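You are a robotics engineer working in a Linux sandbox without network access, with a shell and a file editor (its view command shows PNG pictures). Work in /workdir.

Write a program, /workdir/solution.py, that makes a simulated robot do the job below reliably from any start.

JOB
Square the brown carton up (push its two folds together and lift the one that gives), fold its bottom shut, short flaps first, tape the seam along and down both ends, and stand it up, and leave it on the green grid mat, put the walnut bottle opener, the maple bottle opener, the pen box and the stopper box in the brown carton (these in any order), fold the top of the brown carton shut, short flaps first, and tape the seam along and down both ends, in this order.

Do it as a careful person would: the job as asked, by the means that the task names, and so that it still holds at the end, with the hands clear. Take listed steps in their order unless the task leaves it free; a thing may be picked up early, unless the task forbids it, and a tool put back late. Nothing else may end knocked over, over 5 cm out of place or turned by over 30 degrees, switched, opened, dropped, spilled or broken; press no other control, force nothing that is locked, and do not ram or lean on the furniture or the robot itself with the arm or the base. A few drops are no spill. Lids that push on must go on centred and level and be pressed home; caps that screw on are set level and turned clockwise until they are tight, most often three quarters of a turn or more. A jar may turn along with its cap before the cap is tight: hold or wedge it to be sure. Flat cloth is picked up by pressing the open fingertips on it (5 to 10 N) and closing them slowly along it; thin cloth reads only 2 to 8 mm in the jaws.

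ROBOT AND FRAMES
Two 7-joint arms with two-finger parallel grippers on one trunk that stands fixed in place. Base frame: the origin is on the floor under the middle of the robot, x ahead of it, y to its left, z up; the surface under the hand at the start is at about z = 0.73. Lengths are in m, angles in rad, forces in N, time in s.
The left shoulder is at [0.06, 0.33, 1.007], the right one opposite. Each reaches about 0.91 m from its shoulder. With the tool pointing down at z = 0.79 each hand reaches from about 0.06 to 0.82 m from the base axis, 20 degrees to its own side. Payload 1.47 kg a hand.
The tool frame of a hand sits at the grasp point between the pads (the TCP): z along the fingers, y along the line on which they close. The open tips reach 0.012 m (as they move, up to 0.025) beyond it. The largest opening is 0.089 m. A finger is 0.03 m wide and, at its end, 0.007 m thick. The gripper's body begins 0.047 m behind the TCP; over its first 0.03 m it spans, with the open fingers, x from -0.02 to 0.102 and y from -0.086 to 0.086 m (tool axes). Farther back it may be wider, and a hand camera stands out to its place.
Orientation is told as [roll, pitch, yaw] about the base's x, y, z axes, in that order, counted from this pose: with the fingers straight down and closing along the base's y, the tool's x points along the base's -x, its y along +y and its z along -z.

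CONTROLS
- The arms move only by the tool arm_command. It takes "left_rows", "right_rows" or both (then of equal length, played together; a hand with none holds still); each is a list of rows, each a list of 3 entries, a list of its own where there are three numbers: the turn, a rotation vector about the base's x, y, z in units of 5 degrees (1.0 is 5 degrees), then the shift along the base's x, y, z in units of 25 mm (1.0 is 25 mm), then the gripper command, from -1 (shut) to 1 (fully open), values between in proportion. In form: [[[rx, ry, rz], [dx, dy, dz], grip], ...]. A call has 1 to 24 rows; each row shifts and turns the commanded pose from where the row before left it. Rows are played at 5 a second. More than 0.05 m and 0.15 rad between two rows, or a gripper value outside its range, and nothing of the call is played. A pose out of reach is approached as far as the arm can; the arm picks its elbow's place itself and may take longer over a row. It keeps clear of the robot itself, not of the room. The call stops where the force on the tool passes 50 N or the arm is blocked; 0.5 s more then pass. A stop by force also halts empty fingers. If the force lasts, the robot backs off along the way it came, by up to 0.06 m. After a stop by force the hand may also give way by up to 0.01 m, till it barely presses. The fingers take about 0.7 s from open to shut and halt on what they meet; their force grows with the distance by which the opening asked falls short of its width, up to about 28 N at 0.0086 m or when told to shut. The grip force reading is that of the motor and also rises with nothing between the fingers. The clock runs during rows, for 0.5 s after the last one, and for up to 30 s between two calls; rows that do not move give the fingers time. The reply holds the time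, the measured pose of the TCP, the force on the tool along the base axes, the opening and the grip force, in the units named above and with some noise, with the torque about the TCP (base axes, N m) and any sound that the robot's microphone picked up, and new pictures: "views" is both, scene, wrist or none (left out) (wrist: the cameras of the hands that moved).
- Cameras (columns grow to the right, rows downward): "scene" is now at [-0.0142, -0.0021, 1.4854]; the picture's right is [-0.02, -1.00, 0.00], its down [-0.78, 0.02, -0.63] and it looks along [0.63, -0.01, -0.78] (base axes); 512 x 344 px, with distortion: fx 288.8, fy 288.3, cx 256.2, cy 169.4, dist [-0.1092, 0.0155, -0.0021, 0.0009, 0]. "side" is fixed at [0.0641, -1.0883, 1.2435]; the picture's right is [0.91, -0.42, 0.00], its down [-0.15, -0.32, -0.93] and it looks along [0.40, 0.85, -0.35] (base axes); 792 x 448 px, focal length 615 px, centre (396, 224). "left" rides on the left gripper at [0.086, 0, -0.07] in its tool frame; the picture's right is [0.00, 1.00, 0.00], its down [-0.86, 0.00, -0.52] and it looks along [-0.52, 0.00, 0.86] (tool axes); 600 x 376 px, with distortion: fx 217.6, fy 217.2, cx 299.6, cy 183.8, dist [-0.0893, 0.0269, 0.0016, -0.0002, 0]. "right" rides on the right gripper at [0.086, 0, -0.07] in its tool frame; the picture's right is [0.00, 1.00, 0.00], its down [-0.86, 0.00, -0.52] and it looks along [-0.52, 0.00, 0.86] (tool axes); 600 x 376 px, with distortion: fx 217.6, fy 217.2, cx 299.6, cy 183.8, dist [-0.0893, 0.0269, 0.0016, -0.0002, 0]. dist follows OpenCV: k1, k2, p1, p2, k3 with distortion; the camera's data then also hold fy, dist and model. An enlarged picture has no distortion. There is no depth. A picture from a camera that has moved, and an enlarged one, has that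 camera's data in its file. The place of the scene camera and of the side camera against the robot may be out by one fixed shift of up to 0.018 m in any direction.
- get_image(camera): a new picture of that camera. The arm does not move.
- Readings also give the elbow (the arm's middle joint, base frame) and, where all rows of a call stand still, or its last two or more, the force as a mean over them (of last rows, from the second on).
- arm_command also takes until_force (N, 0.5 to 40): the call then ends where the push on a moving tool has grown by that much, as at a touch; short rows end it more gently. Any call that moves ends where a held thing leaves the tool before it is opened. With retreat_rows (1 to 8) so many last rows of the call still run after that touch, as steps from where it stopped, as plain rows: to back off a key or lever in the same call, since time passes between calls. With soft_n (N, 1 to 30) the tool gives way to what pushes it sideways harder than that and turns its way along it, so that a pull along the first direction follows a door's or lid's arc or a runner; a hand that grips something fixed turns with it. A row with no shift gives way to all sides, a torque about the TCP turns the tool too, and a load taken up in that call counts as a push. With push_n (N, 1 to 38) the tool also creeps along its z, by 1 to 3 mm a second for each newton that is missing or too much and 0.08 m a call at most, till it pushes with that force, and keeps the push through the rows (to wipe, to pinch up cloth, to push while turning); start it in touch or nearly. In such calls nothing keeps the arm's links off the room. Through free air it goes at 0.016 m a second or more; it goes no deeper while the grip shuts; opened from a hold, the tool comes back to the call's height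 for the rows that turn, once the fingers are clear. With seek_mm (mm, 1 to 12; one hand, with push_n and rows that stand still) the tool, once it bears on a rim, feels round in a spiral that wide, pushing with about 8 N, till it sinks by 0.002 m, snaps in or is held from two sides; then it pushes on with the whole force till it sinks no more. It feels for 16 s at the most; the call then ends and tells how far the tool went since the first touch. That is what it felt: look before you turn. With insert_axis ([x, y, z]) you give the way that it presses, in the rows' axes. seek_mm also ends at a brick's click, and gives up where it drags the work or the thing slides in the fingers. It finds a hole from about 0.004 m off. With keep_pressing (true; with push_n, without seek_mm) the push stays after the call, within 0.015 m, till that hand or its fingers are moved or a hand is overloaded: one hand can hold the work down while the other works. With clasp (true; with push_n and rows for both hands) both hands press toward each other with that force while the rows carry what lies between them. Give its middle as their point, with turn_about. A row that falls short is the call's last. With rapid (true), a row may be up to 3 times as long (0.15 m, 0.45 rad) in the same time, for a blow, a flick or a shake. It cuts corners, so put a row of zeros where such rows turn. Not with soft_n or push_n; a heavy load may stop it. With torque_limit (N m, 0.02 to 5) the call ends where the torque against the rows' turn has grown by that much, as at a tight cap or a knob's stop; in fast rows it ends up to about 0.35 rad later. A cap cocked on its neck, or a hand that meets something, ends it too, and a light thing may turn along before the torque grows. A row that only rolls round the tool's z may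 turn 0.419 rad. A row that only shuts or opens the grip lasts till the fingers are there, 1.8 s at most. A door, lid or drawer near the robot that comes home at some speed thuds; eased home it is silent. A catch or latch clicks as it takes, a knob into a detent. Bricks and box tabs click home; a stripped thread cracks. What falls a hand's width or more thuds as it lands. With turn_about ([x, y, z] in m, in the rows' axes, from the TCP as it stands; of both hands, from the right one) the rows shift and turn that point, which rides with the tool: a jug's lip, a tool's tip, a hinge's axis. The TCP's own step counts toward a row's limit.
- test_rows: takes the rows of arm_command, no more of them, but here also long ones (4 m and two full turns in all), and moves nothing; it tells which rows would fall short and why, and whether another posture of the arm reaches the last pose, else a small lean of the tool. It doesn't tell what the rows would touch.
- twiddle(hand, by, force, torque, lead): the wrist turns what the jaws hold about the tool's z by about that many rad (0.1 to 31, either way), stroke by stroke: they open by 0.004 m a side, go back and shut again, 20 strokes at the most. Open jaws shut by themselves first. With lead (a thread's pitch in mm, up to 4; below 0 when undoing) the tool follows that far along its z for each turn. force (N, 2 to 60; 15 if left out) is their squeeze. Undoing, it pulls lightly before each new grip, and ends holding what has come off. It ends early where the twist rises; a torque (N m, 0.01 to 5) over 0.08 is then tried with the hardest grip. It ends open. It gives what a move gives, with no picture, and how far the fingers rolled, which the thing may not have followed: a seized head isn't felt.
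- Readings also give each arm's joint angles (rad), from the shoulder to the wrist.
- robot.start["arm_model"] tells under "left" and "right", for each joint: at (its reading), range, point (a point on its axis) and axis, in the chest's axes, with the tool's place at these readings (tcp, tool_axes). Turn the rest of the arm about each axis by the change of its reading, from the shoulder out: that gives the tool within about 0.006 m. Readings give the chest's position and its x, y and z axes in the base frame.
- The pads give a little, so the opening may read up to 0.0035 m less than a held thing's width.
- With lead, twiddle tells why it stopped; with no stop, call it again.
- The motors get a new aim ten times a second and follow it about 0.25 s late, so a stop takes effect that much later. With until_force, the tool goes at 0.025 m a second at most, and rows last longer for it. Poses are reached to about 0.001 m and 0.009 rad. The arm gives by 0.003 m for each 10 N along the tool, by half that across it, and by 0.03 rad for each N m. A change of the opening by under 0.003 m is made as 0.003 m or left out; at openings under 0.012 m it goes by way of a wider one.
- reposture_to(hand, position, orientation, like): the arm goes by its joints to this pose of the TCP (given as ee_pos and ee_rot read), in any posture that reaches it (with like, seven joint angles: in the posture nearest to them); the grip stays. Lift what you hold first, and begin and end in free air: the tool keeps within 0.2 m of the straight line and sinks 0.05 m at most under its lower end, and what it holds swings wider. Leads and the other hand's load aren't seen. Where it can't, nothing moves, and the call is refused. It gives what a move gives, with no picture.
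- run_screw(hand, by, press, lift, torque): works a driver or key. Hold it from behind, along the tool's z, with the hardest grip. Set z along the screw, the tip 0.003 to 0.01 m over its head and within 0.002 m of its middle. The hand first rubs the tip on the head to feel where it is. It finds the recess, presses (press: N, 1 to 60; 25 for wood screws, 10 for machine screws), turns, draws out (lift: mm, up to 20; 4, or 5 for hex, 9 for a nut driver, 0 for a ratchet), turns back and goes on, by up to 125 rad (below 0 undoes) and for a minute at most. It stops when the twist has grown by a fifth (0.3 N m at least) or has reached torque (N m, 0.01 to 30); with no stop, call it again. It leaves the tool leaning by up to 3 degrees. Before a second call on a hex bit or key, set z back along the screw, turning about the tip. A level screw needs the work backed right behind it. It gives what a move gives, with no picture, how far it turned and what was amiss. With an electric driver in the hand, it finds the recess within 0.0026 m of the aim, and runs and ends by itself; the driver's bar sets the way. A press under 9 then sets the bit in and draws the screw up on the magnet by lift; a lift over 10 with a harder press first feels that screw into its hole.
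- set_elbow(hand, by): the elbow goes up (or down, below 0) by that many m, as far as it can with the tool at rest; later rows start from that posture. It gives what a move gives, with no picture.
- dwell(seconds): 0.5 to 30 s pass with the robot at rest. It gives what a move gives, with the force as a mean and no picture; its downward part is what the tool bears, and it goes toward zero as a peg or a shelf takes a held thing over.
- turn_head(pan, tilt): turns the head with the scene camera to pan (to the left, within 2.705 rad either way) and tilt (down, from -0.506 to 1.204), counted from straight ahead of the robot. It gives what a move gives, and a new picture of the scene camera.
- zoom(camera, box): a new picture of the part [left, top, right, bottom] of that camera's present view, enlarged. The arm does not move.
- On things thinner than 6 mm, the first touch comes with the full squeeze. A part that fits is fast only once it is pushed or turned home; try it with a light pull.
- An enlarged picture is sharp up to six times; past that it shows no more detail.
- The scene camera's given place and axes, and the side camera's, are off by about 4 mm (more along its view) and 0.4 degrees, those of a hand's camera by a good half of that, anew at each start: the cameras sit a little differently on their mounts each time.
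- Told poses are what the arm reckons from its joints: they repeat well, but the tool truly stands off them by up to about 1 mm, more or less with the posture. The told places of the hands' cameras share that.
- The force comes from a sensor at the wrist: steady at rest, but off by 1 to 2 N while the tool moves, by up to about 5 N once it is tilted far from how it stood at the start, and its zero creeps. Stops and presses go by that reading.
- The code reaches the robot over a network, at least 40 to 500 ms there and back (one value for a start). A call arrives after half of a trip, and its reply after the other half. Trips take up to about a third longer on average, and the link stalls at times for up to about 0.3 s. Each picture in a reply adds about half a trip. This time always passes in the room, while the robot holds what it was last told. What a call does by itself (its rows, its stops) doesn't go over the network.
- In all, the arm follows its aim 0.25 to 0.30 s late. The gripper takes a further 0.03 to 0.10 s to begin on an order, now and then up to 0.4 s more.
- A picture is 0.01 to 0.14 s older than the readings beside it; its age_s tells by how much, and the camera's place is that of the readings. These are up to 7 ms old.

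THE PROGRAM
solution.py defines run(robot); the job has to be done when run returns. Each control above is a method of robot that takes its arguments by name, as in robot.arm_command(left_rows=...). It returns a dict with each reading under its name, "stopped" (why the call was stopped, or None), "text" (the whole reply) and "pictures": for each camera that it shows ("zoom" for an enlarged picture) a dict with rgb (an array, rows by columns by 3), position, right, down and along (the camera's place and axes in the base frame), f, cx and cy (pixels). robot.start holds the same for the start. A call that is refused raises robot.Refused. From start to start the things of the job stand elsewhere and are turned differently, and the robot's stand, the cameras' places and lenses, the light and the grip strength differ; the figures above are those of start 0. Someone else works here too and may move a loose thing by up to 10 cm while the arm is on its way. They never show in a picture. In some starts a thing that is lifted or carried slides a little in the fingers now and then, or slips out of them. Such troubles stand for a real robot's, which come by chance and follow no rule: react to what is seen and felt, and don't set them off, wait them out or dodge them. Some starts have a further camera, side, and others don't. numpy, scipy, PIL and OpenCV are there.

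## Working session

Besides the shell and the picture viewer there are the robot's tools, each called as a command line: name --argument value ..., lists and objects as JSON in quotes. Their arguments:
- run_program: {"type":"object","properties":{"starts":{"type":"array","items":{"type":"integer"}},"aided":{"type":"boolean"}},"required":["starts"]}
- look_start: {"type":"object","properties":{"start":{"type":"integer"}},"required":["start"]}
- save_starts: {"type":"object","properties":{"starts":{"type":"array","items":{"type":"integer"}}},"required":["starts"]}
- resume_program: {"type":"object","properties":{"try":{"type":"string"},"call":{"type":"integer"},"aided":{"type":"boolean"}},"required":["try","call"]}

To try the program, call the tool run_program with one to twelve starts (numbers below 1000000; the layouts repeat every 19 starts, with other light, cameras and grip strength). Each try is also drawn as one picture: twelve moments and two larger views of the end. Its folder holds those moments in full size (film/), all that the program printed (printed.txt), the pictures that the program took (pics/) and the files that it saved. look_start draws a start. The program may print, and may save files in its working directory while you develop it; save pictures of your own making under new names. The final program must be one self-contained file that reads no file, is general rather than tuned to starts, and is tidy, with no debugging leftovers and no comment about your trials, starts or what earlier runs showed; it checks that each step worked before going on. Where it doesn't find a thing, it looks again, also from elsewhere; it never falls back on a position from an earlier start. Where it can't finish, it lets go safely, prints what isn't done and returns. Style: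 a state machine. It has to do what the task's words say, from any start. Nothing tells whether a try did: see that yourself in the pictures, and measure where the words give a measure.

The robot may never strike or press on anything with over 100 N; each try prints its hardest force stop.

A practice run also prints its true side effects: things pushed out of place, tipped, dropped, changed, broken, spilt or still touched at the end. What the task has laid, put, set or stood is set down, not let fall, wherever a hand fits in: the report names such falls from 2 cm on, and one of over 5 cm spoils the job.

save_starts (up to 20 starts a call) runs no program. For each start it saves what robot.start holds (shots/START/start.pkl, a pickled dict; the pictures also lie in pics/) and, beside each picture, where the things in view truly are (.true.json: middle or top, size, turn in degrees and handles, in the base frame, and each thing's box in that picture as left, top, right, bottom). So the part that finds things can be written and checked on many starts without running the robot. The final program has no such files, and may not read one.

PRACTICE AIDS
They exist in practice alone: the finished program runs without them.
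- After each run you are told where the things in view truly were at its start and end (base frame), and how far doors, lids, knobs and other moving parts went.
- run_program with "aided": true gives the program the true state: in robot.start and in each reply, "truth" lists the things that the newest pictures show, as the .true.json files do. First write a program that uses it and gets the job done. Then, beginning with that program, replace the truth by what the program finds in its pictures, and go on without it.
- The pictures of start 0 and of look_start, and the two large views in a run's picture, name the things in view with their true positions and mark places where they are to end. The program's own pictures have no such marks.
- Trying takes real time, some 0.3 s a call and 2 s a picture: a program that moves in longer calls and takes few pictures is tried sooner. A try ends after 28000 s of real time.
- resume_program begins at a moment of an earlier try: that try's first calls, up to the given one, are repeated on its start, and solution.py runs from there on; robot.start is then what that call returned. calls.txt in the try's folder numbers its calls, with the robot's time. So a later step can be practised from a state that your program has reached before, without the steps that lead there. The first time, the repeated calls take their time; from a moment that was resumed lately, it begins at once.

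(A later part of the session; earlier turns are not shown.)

run_program --starts '[29,32]' --aided true

```text
start 29: the program ran to its end; ended at 991 s after 495 calls; force stops 0; side effects: none; picture: runs/054_start29/film.png
truly, at the start (base frame, m): brown carton middle [0.488, 0.015, 0.732], turned -90.0 degrees; green grid mat top [0.488, -0.06, 0.73], turned -90.0 degrees; walnut bottle opener middle [0.431, 0.193, 0.741], turned 74.0 degrees; brown carton inside top [0.446, 0.015, 0.808], turned -90.0 degrees; maple bottle opener middle [0.408, 0.33, 0.741], turned 25.0 degrees; pen box middle [0.553, 0.255, 0.743], turned -180.0 degrees; stopper box middle [0.658, 0.238, 0.749], turned -25.0 degrees; brown carton back wall middle [0.488, -0.135, 0.741], turned to 178.0 degrees (shut 90.0, open 0.0); brown carton back top flap middle [0.574, -0.135, 0.741], turned to 0.0 degrees (shut 90.0, open 0.0); brown carton front top flap middle [0.574, 0.015, 0.732], turned to 0.0 degrees (shut 90.0, open 0.0); brown carton left wall middle [0.488, 0.05, 0.738], turned to 2.0 degrees (shut 90.0, open 0.0); brown carton left top flap middle [0.57, 0.05, 0.738], turned to 0.0 degrees (shut 90.0, open 0.0); brown carton back bottom flap middle [0.402, -0.135, 0.741], turned to 0.0 degrees (shut 90.0, open 0.0); brown carton front bottom flap middle [0.402, 0.015, 0.732], turned to 0.0 degrees (shut 90.0, open 0.0); brown carton left bottom flap middle [0.406, 0.05, 0.738], turned to 0.0 degrees (shut 90.0, open 0.0); carton leaflet middle [0.837, -0.08, 0.863], turned -90.0 degrees
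truly, at the end (base frame, m): brown carton middle [0.594, -0.076, 0.78], turned -78.0 degrees; green grid mat top [0.488, -0.06, 0.73], turned -90.0 degrees; walnut bottle opener middle [0.514, -0.122, 0.77], turned 18.0 degrees; brown carton inside top [0.519, -0.092, 0.738], turned -78.0 degrees; maple bottle opener middle [0.517, -0.131, 0.748], turned 21.0 degrees; pen box middle [0.511, -0.108, 0.793], turned -160.0 degrees; stopper box middle [0.54, -0.034, 0.756], turned -70.0 degrees; red tape gun middle [0.511, -0.372, 0.759], turned 5.0 degrees
truly, parts that move: brown carton back wall turns from 90 (shut) to 0 (open) degrees: 178 at the start, 45 to 178 on the way, 90.1 at the end; brown carton back top flap turns from 90 (shut) to 0 (open) degrees: 0 at the start, -1.5 to 90.3 on the way, 86.8 at the end; brown carton front top flap turns from 90 (shut) to 0 (open) degrees: 0 at the start, -1.3 to 90.2 on the way, 86.4 at the end; brown carton left wall turns from 90 (shut) to 0 (open) degrees: 2 at the start, 2 to 135 on the way, 89.9 at the end; brown carton left top flap turns from 90 (shut) to 0 (open) degrees: 0 at the start, -1.2 to 92.7 on the way, 89.5 at the end; brown carton back bottom flap turns from 90 (shut) to 0 (open) degrees: 0 at the start, -13.9 to 90.3 on the way, 90 at the end; brown carton front bottom flap turns from 90 (shut) to 0 (open) degrees: 0 at the start, 0 to 90.3 on the way, 90 at the end; brown carton left bottom flap turns from 90 (shut) to 0 (open) degrees: 0 at the start, -0.1 to 91.8 on the way, 89.7 at the end
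0:survey 11:find_things 16:make_room 25:make_room 26:square 46:upend 56:overfold 65:short_flaps 74:long_flaps 82:shut 86:take_gun !! take_gun: the tape gun is not in the fingers as it should be
101:review_gun 101:put_gun 110:take_gun 121:first_end 138:seam 143:last_end 148:down_end 155:leave_seam 161:put_gun 171:check_tape 179:turn_over 195:pick 202:stow 213:pick 220:stow 232:pick !! pick: the walnut bottle opener has been moved
236:review_goods 240:review_carton 244:pick 251:stow 262:pick 269:stow 281:short_flaps 290:long_flaps 298:shut 302:take_gun !! take_gun: the tape gun has turned in the fingers
316:review_gun 316:put_gun 325:take_gun !! take_gun: the tape gun has turned in the fingers
337:review_gun 337:put_gun 346:take_gun !! take_gun: the tape gun is not in the fingers as it should be
359:review_gun 359:put_gun 368:take_gun !! take_gun: the tape gun is not in the fingers as it should be
381:review_gun 381:put_gun 390:take_gun !! take_gun: the tape gun is not in the fingers as it should be
403:review_gun 403:put_gun 412:take_gun 423:first_end 437:seam 447:last_end 450:down_end 455:leave_seam !! leave_seam: the tape gun slipped out of the right hand
461:leave_seam 462:review_gun 465:take_gun 477:put_gun 485:check_tape 493:finish !! The job is done.
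real 1086

start 32: the program ran to its end; ended at 952 s after 452 calls; force stops 0; side effects: none; picture: runs/054_start32/film.png
truly, at the start (base frame, m): brown carton middle [0.569, -0.078, 0.732], turned -110.0 degrees; green grid mat top [0.588, -0.11, 0.73], turned -90.0 degrees; walnut bottle opener middle [0.505, 0.165, 0.741], turned -121.0 degrees; brown carton inside top [0.529, -0.064, 0.808], turned -110.0 degrees; maple bottle opener middle [0.491, 0.307, 0.741], turned 119.0 degrees; pen box middle [0.669, 0.28, 0.743], turned -5.0 degrees; stopper box middle [0.789, 0.199, 0.749], turned 59.0 degrees; brown carton back bottom flap middle [0.436, -0.19, 0.741], turned to 0.0 degrees (shut 90.0, open 0.0); brown carton front bottom flap middle [0.488, -0.049, 0.732], turned to 0.0 degrees (shut 90.0, open 0.0); brown carton left bottom flap middle [0.503, -0.017, 0.738], turned to 0.0 degrees (shut 90.0, open 0.0); brown carton back wall middle [0.518, -0.219, 0.741], turned to 178.0 degrees (shut 90.0, open 0.0); brown carton left wall middle [0.581, -0.045, 0.738], turned to 2.0 degrees (shut 90.0, open 0.0); brown carton back top flap middle [0.599, -0.248, 0.741], turned to 0.0 degrees (shut 90.0, open 0.0); brown carton front top flap middle [0.65, -0.108, 0.732], turned to 0.0 degrees (shut 90.0, open 0.0); brown carton left top flap middle [0.658, -0.073, 0.738], turned to 0.0 degrees (shut 90.0, open 0.0)
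truly, at the end (base frame, m): brown carton middle [0.622, -0.137, 0.78], turned -78.0 degrees; green grid mat top [0.588, -0.11, 0.73], turned -90.0 degrees; walnut bottle opener middle [0.544, -0.193, 0.77], turned -162.0 degrees; brown carton inside top [0.547, -0.152, 0.738], turned -78.0 degrees; maple bottle opener middle [0.546, -0.197, 0.748], turned 21.0 degrees; pen box middle [0.539, -0.182, 0.794], turned -161.0 degrees; stopper box middle [0.566, -0.099, 0.756], turned -70.0 degrees
truly, parts that move: brown carton back bottom flap turns from 90 (shut) to 0 (open) degrees: 0 at the start, -12.8 to 90.3 on the way, 90 at the end; brown carton front bottom flap turns from 90 (shut) to 0 (open) degrees: 0 at the start, 0 to 90.3 on the way, 90 at the end; brown carton left bottom flap turns from 90 (shut) to 0 (open) degrees: 0 at the start, -0.7 to 90.8 on the way, 89.7 at the end; brown carton back wall turns from 90 (shut) to 0 (open) degrees: 178 at the start, 45.5 to 178 on the way, 90.3 at the end; brown carton left wall turns from 90 (shut) to 0 (open) degrees: 2 at the start, 2 to 134.5 on the way, 89.7 at the end; brown carton back top flap turns from 90 (shut) to 0 (open) degrees: 0 at the start, -1.7 to 90.3 on the way, 89.9 at the end; brown carton front top flap turns from 90 (shut) to 0 (open) degrees: 0 at the start, -1.7 to 90.3 on the way, 89.8 at the end; brown carton left top flap turns from 90 (shut) to 0 (open) degrees: 0 at the start, -1.4 to 91.8 on the way, 89.7 at the end
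0:survey 11:find_things 16:make_room 17:square 37:upend 47:overfold 55:short_flaps 64:long_flaps 72:shut 77:take_gun !! take_gun: the tape gun is not in the fingers as it should be
92:review_gun 92:put_gun 99:take_gun !! take_gun: the tape gun is not in the fingers as it should be
112:review_gun 112:put_gun 119:take_gun 130:first_end 145:seam 150:last_end 155:down_end 160:leave_seam 165:put_gun 173:check_tape 181:turn_over 197:pick 204:stow 220:pick 227:fetch 233:pick 240:stow 252:pick 259:stow 270:pick 277:stow 289:short_flaps 298:long_flaps 306:shut 311:take_gun 324:first_end !! first_end: the tape did not stick to the end wall
335:leave_seam 337:put_gun 346:take_gun !! take_gun: the tape gun is not in the fingers as it should be
359:review_gun 359:put_gun 366:take_gun !! take_gun: the tape gun is not in the fingers as it should be
379:review_gun 379:put_gun 386:take_gun 397:first_end 414:seam 419:last_end 423:down_end 428:leave_seam 433:put_gun 441:check_tape 450:finish !! The job is done.
real 1033
```

```bash
cd /workdir; for d in 054_start29 054_start32; do echo $d; D=runs/$d tools/lg | grep -E "hold|\[tape|see tape|   tape |!!" | sed 's/ q\[.*\] e\[[^]]*\]//; s/ [a-z][bt][0-9].*t90//; s/ l1[0-9]N//' | cut -c1-130; done
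```

```text
054_start29
   see tape gun scene 1 q0.77 [] err [0.4 1.4] 0.2 sh90
   see tape gun right 1 q0.69 [] err [2.6 0.5] -0.1 sh90
   hold [-55.6 -17.5  -0.    0.    0.6] true [-52.8  17.6   2.7] -0.3
95 take_gun:1248 t216 R[0.461 -0.394 0.781] F[0.3 0.3 -4.1] w22 !J7=2.94  [tape in [-53, 18, 4]]
96 take_gun:1249 t219 R[0.462 -0.394 0.88] F[0.1 0.2 -4.2] w22 !J7=2.91  [tape in [-55, 18, 8]]
97 take_gun:1253 t222 R[0.601 -0.55 1.0] F[0.6 -0.1 -4.0] w22 [tape in [-56, 18, 29]]
   hold None true [-57.1  17.7  28.7] -32.8
!! take_gun: the tape gun is not in the fingers as it should be
105 put_gun:1332 t234 R[0.46 -0.394 0.782] F[0.6 0.1 -1.8] w22 !J7=2.91  [tape in [-55, 18, 9]]
106 put_gun:1333 t236 l6N R[0.46 -0.394 0.764] F[0.0 0.0 -2.2] w22 !J7=2.90 [tape in [-53, 18, 6]] stopped in row 8 (right hand): 
107 put_gun:1334 t238 l6N R[0.46 -0.394 0.763] F[0.2 0.0 0.3] w50 !J7=2.93  [tape at [511, -371, 759] y5 t0]
   see tape gun right 1 q0.71 [] err [1.9 0.3] 0.7 sh90
   see tape gun right 1 q0.69 [] err [2.2 0.7] 0.7 sh90
   hold [-56.1 -17.3  -0.8   1.1   0.4] true [-53.2  17.3   0.9] 0.7
117 take_gun:1248 t250 l7N R[0.46 -0.392 0.78] F[0.6 -0.1 -4.2] w22 !J7=2.94  [tape in [-53, 17, 1]]
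   hold [-56.3 -17.3  -1.8   1.    0.3] true [-54.   17.4   0.6] 0.8
   hold [-56.3 -16.7  -1.6   0.9   0.3] true [-54.1  17.1   0.3] 0.9
167 put_gun:1334 t360 R[0.459 -0.393 0.759] F[0.4 0.1 0.5] w51 !J7=2.94  [tape at [512, -370, 759] y5 t0]
   see tape gun right 1 q0.70 [] err [2.2 0.7] 0.6 sh90
   tape left [1. 1.]
   tape right [1. 1.]
!! pick: the walnut bottle opener has been moved
   see tape gun right 1 q0.70 [] err [2.  0.5] 0.6 sh90
   hold [-55.9 -17.5  -0.4   0.6   0.5] true [-53.7  17.8   2.1] 0.1
311 take_gun:1248 t667 R[0.46 -0.391 0.781] F[0.5 0.1 -2.5] w22 !J7=2.91  [tape in [-54, 18, 21]]
   hold [-50.5 -17.3  14.3   1.8   0.3] true [-54.   17.2  21.3] -0.5
!! take_gun: the tape gun has turned in the fingers
318 put_gun:1331 t680 R[0.625 -0.525 1.026] F[0.5 0.2 -3.8] w22  [tape in [-55, 18, 24]]
322 put_gun:1334 t688 l7N R[0.459 -0.393 0.78] F[0.6 -0.2 0.5] w50 !J7=2.94  [tape at [514, -370, 759] y5 t0]
   see tape gun right 1 q0.70 [] err [2.2 1.7] 0.6 sh90
   see tape gun right 1 q0.70 [] err [1.6 0.9] 0.6 sh90
   hold [-56.1 -17.1  -0.7   1.5   0.2] true [-52.7  17.4   0.4] 1.4
332 take_gun:1248 t700 l6N R[0.462 -0.392 0.78] F[0.4 0.1 -4.2] w22 !J7=2.95  [tape in [-53, 18, 0]]
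334 take_gun:1253 t706 l7N R[0.6 -0.55 1.0] F[0.5 0.1 -3.8] w22  [tape in [-54, 18, 5]]
335 take_gun:1254 t710 l7N R[0.678 -0.592 1.092] F[0.5 -0.1 -3.5] w22  [tape in [-57, 18, 9]]
   hold [-56.  -17.5  -2.8  -5.3   0.2] true [-57.1  17.6   9.4] -7.2
!! take_gun: the tape gun has turned in the fingers
342 put_gun:1333 t720 l6N R[0.46 -0.394 0.762] F[-0.2 -0.4 4.1] w22 !J7=2.91  [tape in [-55, 17, 4]]
343 put_gun:1334 t723 l7N R[0.457 -0.394 0.762] F[0.2 -0.2 0.5] w51 !J7=2.90  [tape at [510, -371, 759] y6 t0]
   see tape gun right 1 q0.70 [] err [3.1 1.3] -0.1 sh90
   see tape gun right 1 q0.70 [] err [2.2 1.5] -0.1 sh90
   hold [-55.5 -17.3   0.5  -0.1   0.6] true [-53.1  16.7   3.5] -0.5
353 take_gun:1248 t735 l7N R[0.459 -0.392 0.782] F[0.3 0.2 -3.6] w22 !J7=2.90  [tape in [-53, 18, 4]]
355 take_gun:1253 t741 l7N R[0.6 -0.549 1.0] F[0.4 -0.1 -4.1] w22  [tape in [-56, 17, 29]]
   hold None true [-57.5  17.7  28.4] -32.7
!! take_gun: the tape gun is not in the fingers as it should be
363 put_gun:1332 t753 l7N R[0.459 -0.394 0.781] F[0.5 -0.2 -1.5] w22 !J7=2.92  [tape in [-55, 18, 9]]
364 put_gun:1333 t755 l6N R[0.459 -0.394 0.763] F[0.3 0.1 -1.2] w22 !J7=2.92 [tape in [-54, 18, 5]] stopped in row 8 (right hand):
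365 put_gun:1334 t757 l6N R[0.46 -0.394 0.763] F[0.5 0.0 0.4] w51 !J7=2.93  [tape at [511, -372, 759] y5 t0]
   see tape gun right 1 q0.71 [] err [2.5 1.5] 0.3 sh90
   see tape gun right 1 q0.69 [] err [1.9 1.4] 0.3 sh90
   hold [-55.6 -17.5   0.1   0.9   0.4] true [-52.6  18.    1. ] 1.1
375 take_gun:1248 t769 l6N R[0.461 -0.392 0.781] F[0.8 0.4 -3.7] w22 !J7=2.94  [tape in [-52, 18, 2]]
377 take_gun:1253 t775 l6N R[0.6 -0.55 1.0] F[0.4 0.1 -3.9] w22  [tape in [-57, 17, 26]]
   hold None true [-56.6  17.1  26. ] -31.5
!! take_gun: the tape gun is not in the fingers as it should be
385 put_gun:1332 t787 l6N R[0.459 -0.394 0.781] F[0.4 0.1 -1.7] w22 !J7=2.92  [tape in [-55, 18, 8]]
386 put_gun:1333 t789 l6N R[0.46 -0.394 0.762] F[-0.3 -0.7 2.5] w22 !J7=2.91  [tape in [-53, 18, 4]]
387 put_gun:1334 t792 l6N R[0.46 -0.394 0.762] F[0.5 -0.4 0.5] w50 !J7=2.90  [tape at [510, -372, 759] y5 t0]
   see tape gun right 1 q0.72 [] err [2.5 0.8] 0.3 sh90
   see tape gun right 1 q0.70 [] err [2.7 0.7] 0.2 sh90
   hold [-55.5 -17.    0.4  -0.2   0.5] true [-52.6  17.3   3.1] -0.4
397 take_gun:1248 t804 l6N R[0.459 -0.393 0.781] F[0.6 0.2 -3.3] w22 !J7=2.93  [tape in [-53, 17, 4]]
399 take_gun:1253 t810 l5N R[0.599 -0.55 1.0] F[0.3 0.0 -3.8] w22  [tape in [-56, 18, 27]]
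   hold None true [-56.9  17.3  27.6] -32.4
!! take_gun: the tape gun is not in the fingers as it should be
407 put_gun:1332 t822 l6N R[0.459 -0.392 0.781] F[0.2 -0.2 -1.6] w22 !J7=2.92  [tape in [-55, 18, 9]]
408 put_gun:1333 t824 l5N R[0.459 -0.393 0.763] F[0.4 -0.1 -1.1] w22 !J7=2.91 [tape in [-53, 17, 5]] stopped in row 8 (right hand)
409 put_gun:1334 t826 l5N R[0.459 -0.393 0.762] F[0.4 0.0 0.4] w50 !J7=2.94  [tape at [511, -370, 759] y5 t0]
   see tape gun right 1 q0.70 [] err [2.2 0.3] 0.6 sh90
   see tape gun right 1 q0.70 [] err [1.5 0.4] 0.6 sh90
   hold [-55.6 -17.4   0.3   1.    0.5] true [-52.7  17.6   1.3] 1.1
419 take_gun:1248 t838 l5N R[0.459 -0.392 0.781] F[0.6 0.2 -3.8] w22 !J7=2.94  [tape in [-53, 18, 2]]
   hold [-56.  -17.   -0.9   0.9   0.2] true [-53.9  17.6   1.3] 1.0
   hold [-56.2 -16.7  -0.8   1.    0.1] true [-54.3  17.4   0.9] 1.3
460 leave_seam:1325 t933 R[0.596 -0.457 1.027] F[0.7 -0.2 0.7] w0 !J6=-1.45  [tape in [-230, 138, 46]] heard: thud stopped in row 
!! leave_seam: the tape gun slipped out of the right hand
462 leave_seam:1325 t936 R[0.678 -0.591 1.091] F[0.7 0.0 1.1] w0  [tape at [642, -453, 759] y103 t0]
   see tape gun scene 1 q0.84 [] err [-0.7  1.7] 0.3 sh90
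   see tape gun right 2 q0.63 [] err [-0.2  2.4] 0.3 sh90
   hold [-56.2 -17.6  -0.7   0.5   0.3] true [-52.8  17.5   1.6] -0.1
476 take_gun:1248 t958 R[0.671 -0.501 0.78] F[0.7 0.0 -3.6] w22  [tape in [-53, 18, 3]]
478 put_gun:1331 t964 R[0.459 -0.394 0.981] F[0.9 -0.1 -3.6] w22 !J7=2.86  [tape in [-57, 17, 26]]
479 put_gun:1332 t967 R[0.459 -0.394 0.781] F[0.1 -0.1 -1.8] w22 !J7=2.93  [tape in [-55, 18, 9]]
480 put_gun:1333 t969 R[0.46 -0.394 0.762] F[0.1 -0.2 1.0] w22 !J7=2.92  [tape in [-53, 17, 4]] stopped in row 8 (right hand): the
481 put_gun:1334 t971 R[0.46 -0.394 0.762] F[0.5 0.3 0.5] w50 !J7=2.94  [tape at [511, -372, 759] y5 t0]
   see tape gun right 1 q0.69 [] err [2.1 1.3] 0.4 sh90
   tape left [1. 1.]
   tape right [1. 1.]
!! The job is done.
054_start32
   see tape gun scene 1 q0.79 [] err [ 3.4 -2.4] 0.6 sh90
   see tape gun right 1 q0.72 [] err [2.3 1.2] 0.3 sh90
   hold [-55.1 -17.8   1.2   1.    0.6] true [-52.6  17.1   1.9] 0.1
86 take_gun:1248 t198 R[0.561 -0.454 0.781] F[-0.7 0.4 -2.9] w22  [tape in [-54, 17, 6]]
87 take_gun:1249 t201 R[0.561 -0.454 0.881] F[-0.1 0.1 -4.2] w22  [tape in [-58, 18, 25]]
   hold None true [-57.7  18.4  24.8] -30.9
!! take_gun: the tape gun is not in the fingers as it should be
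94 put_gun:1332 t214 R[0.561 -0.456 0.782] F[-0.9 0.1 -0.5] w22  [tape in [-58, 17, 7]]
95 put_gun:1333 t217 R[0.561 -0.455 0.76] F[-0.1 0.1 -0.7] w22  [tape in [-56, 17, 1]]
96 put_gun:1334 t218 R[0.561 -0.455 0.76] F[-0.2 0.2 -0.1] w50  [tape at [613, -430, 759] y8 t0]
   see tape gun right 1 q0.73 [] err [3.3 1.4] 0.4 sh90
   see tape gun right 1 q0.72 [] err [2.1 1.3] 0.5 sh90
   hold [-54.9 -17.9   1.6   0.7   0.4] true [-52.4  17.    3.2] -0.3
106 take_gun:1248 t232 R[0.563 -0.453 0.782] F[0.1 0.3 -2.9] w22  [tape in [-55, 18, 9]]
107 take_gun:1249 t234 R[0.563 -0.452 0.881] F[-0.1 0.2 -4.4] w22  [tape in [-56, 18, 27]]
   hold None true [-57.3  18.   26.8] -32.0
!! take_gun: the tape gun is not in the fingers as it should be
114 put_gun:1332 t248 R[0.56 -0.457 0.782] F[-0.4 0.2 -1.2] w22  [tape in [-56, 18, 8]]
115 put_gun:1333 t250 R[0.56 -0.457 0.761] F[0.1 0.1 0.4] w22  [tape in [-55, 17, 2]]
116 put_gun:1334 t251 R[0.561 -0.457 0.76] F[-0.2 0.2 0.0] w50  [tape at [612, -432, 759] y8 t0]
   see tape gun right 1 q0.73 [] err [2.2 1.4] 0.8 sh90
   see tape gun right 1 q0.72 [] err [1.6 1.7] 0.8 sh90
   hold [-54.9 -17.9   1.6   1.2   0.4] true [-52.9  17.2   3.2] 0.0
126 take_gun:1248 t264 R[0.562 -0.456 0.782] F[-0.2 0.2 -4.4] w22  [tape in [-53, 18, 3]]
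   hold [-54.9 -19.5   1.9   0.3   0.4] true [-54.1  17.4   3. ] -0.2
   hold [-55.3 -19.3   1.6   0.4   0.6] true [-54.3  17.5   2.9] 0.4
169 put_gun:1334 t366 R[0.561 -0.457 0.762] F[0.0 0.5 -0.1] w50  [tape at [612, -432, 759] y9 t0]
   see tape gun right 1 q0.75 [] err [2.2 1.6] 0.0 sh90
   tape left [1. 1.]
   tape right [1. 1.]
   see tape gun right 1 q0.71 [] err [1.4 1.1] -0.0 sh90
   hold [-55.2 -17.7   1.    0.8   0.4] true [-53.6  17.6   2.4] 0.1
319 take_gun:1248 t698 R[0.56 -0.454 0.781] F[0.0 0.6 -4.1] w22 !J7=-2.97  [tape in [-54, 17, 2]]
   hold [-55.3 -20.    1.4  -0.6   0.4] true [-53.4  18.5   3. ] -0.7
   hold [-55.6 -19.1   1.   -0.3   0.4] true [-55.2  17.3   3.1] -1.0
!! first_end: the tape did not stick to the end wall
343 put_gun:1334 t749 l7N R[0.561 -0.457 0.762] F[-0.3 0.4 -0.1] w50  [tape at [612, -432, 759] y9 t0]
   see tape gun right 1 q0.74 [] err [2.2 1.9] 0.1 sh90
   see tape gun right 1 q0.72 [] err [1.6 1.8] 0.1 sh90
   hold [-55.1 -17.9   1.3   1.3   0.4] true [-52.2  16.7   1.4] 0.8
353 take_gun:1248 t762 l7N R[0.562 -0.455 0.781] F[-0.1 0.5 -3.5] w22  [tape in [-54, 17, 6]]
354 take_gun:1249 t764 l7N R[0.562 -0.455 0.88] F[-0.4 0.6 -4.5] w22  [tape in [-58, 18, 25]]
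   hold None true [-58.2  18.2  25.4] -31.5
!! take_gun: the tape gun is not in the fingers as it should be
361 put_gun:1332 t778 l8N R[0.562 -0.456 0.782] F[0.1 0.2 -1.4] w22  [tape in [-56, 17, 7]]
362 put_gun:1333 t780 l7N R[0.561 -0.457 0.76] F[-1.2 1.3 2.8] w22  [tape in [-54, 18, 1]]
363 put_gun:1334 t782 l7N R[0.561 -0.457 0.759] F[-0.3 0.5 -0.1] w50  [tape at [612, -432, 759] y8 t0]
   see tape gun right 1 q0.74 [] err [2.7 1.3] 0.7 sh90
   see tape gun right 1 q0.72 [] err [2.2 1.6] 0.6 sh90
   hold [-55.4 -17.8   0.5   0.6   0.5] true [-52.8  17.2   1.9] -0.2
373 take_gun:1248 t795 l7N R[0.563 -0.456 0.781] F[-0.3 0.5 -3.6] w22  [tape in [-54, 17, 7]]
374 take_gun:1249 t798 l7N R[0.562 -0.456 0.88] F[-0.5 0.7 -4.3] w22  [tape in [-57, 18, 25]]
   hold None true [-58.3  17.7  24.4] -30.2
!! take_gun: the tape gun is not in the fingers as it should be
381 put_gun:1332 t811 l7N R[0.561 -0.457 0.782] F[0.5 0.2 -1.4] w22 [tape in [-57, 18, 7]]
382 put_gun:1333 t813 l7N R[0.561 -0.457 0.76] F[-1.2 0.4 -0.5] w22  [tape in [-56, 17, 1]]
383 put_gun:1334 t815 l7N R[0.561 -0.457 0.76] F[-0.4 0.5 -0.1] w50  [tape at [614, -432, 759] y8 t0]
   see tape gun right 1 q0.72 [] err [2.5 1.6] 0.7 sh90
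   see tape gun right 1 q0.72 [] err [1.2 1.6] 0.7 sh90
   hold [-55.2 -17.5   1.4   0.4   0.2] true [-53.6  17.    3. ] -0.6
393 take_gun:1248 t828 l7N R[0.563 -0.456 0.782] F[-0.6 0.4 -4.2] w22  [tape in [-53, 17, 3]]
   hold [-55.2 -19.3   1.3   0.    0.4] true [-54.   17.8   2.6] -0.2
   hold [-55.6 -19.4   1.3   0.1   0.5] true [-54.1  18.3   3.2] -0.2
437 put_gun:1334 t931 R[0.561 -0.455 0.759] F[-0.2 0.6 -0.1] w50  [tape at [613, -431, 759] y9 t0]
   see tape gun right 1 q0.74 [] err [2.2 1.9] -0.1 sh90
   tape left [1. 1.]
   tape right [1. 1.]
!! The job is done.
```

View /workdir/runs/054_start29/film.png

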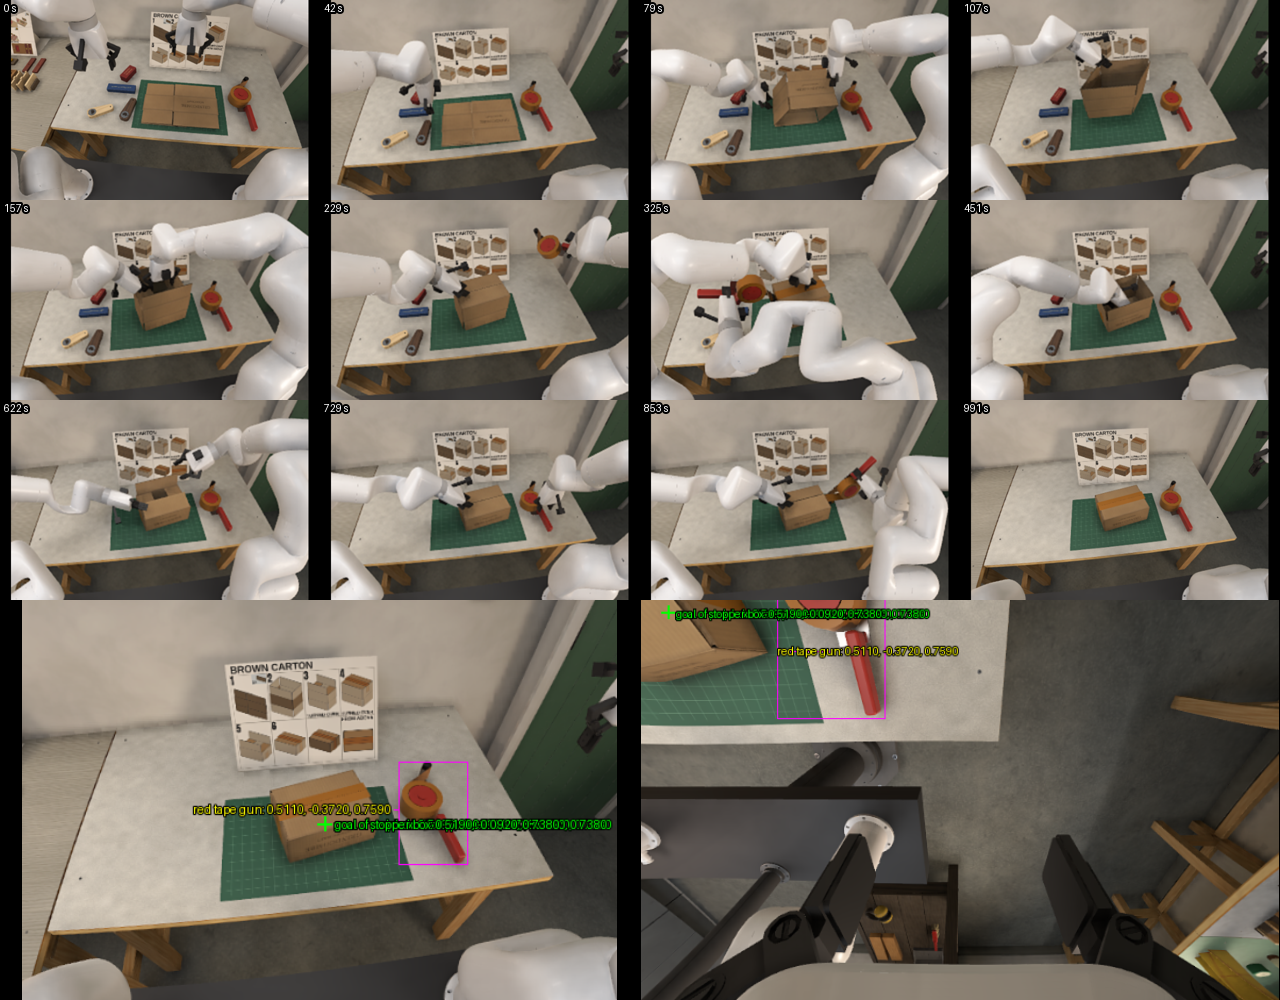

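```bash
cd /workdir && wc -l src/*.py dev.py && ls runs | tail -5
```

```text
  378 src/a_base.py
  107 src/b_things.py
  325 src/c_eyes.py
  742 src/d_job.py
  140 dev.py
 1692 total
052_start35
053_start25
053_start32
054_start29
054_start32
```

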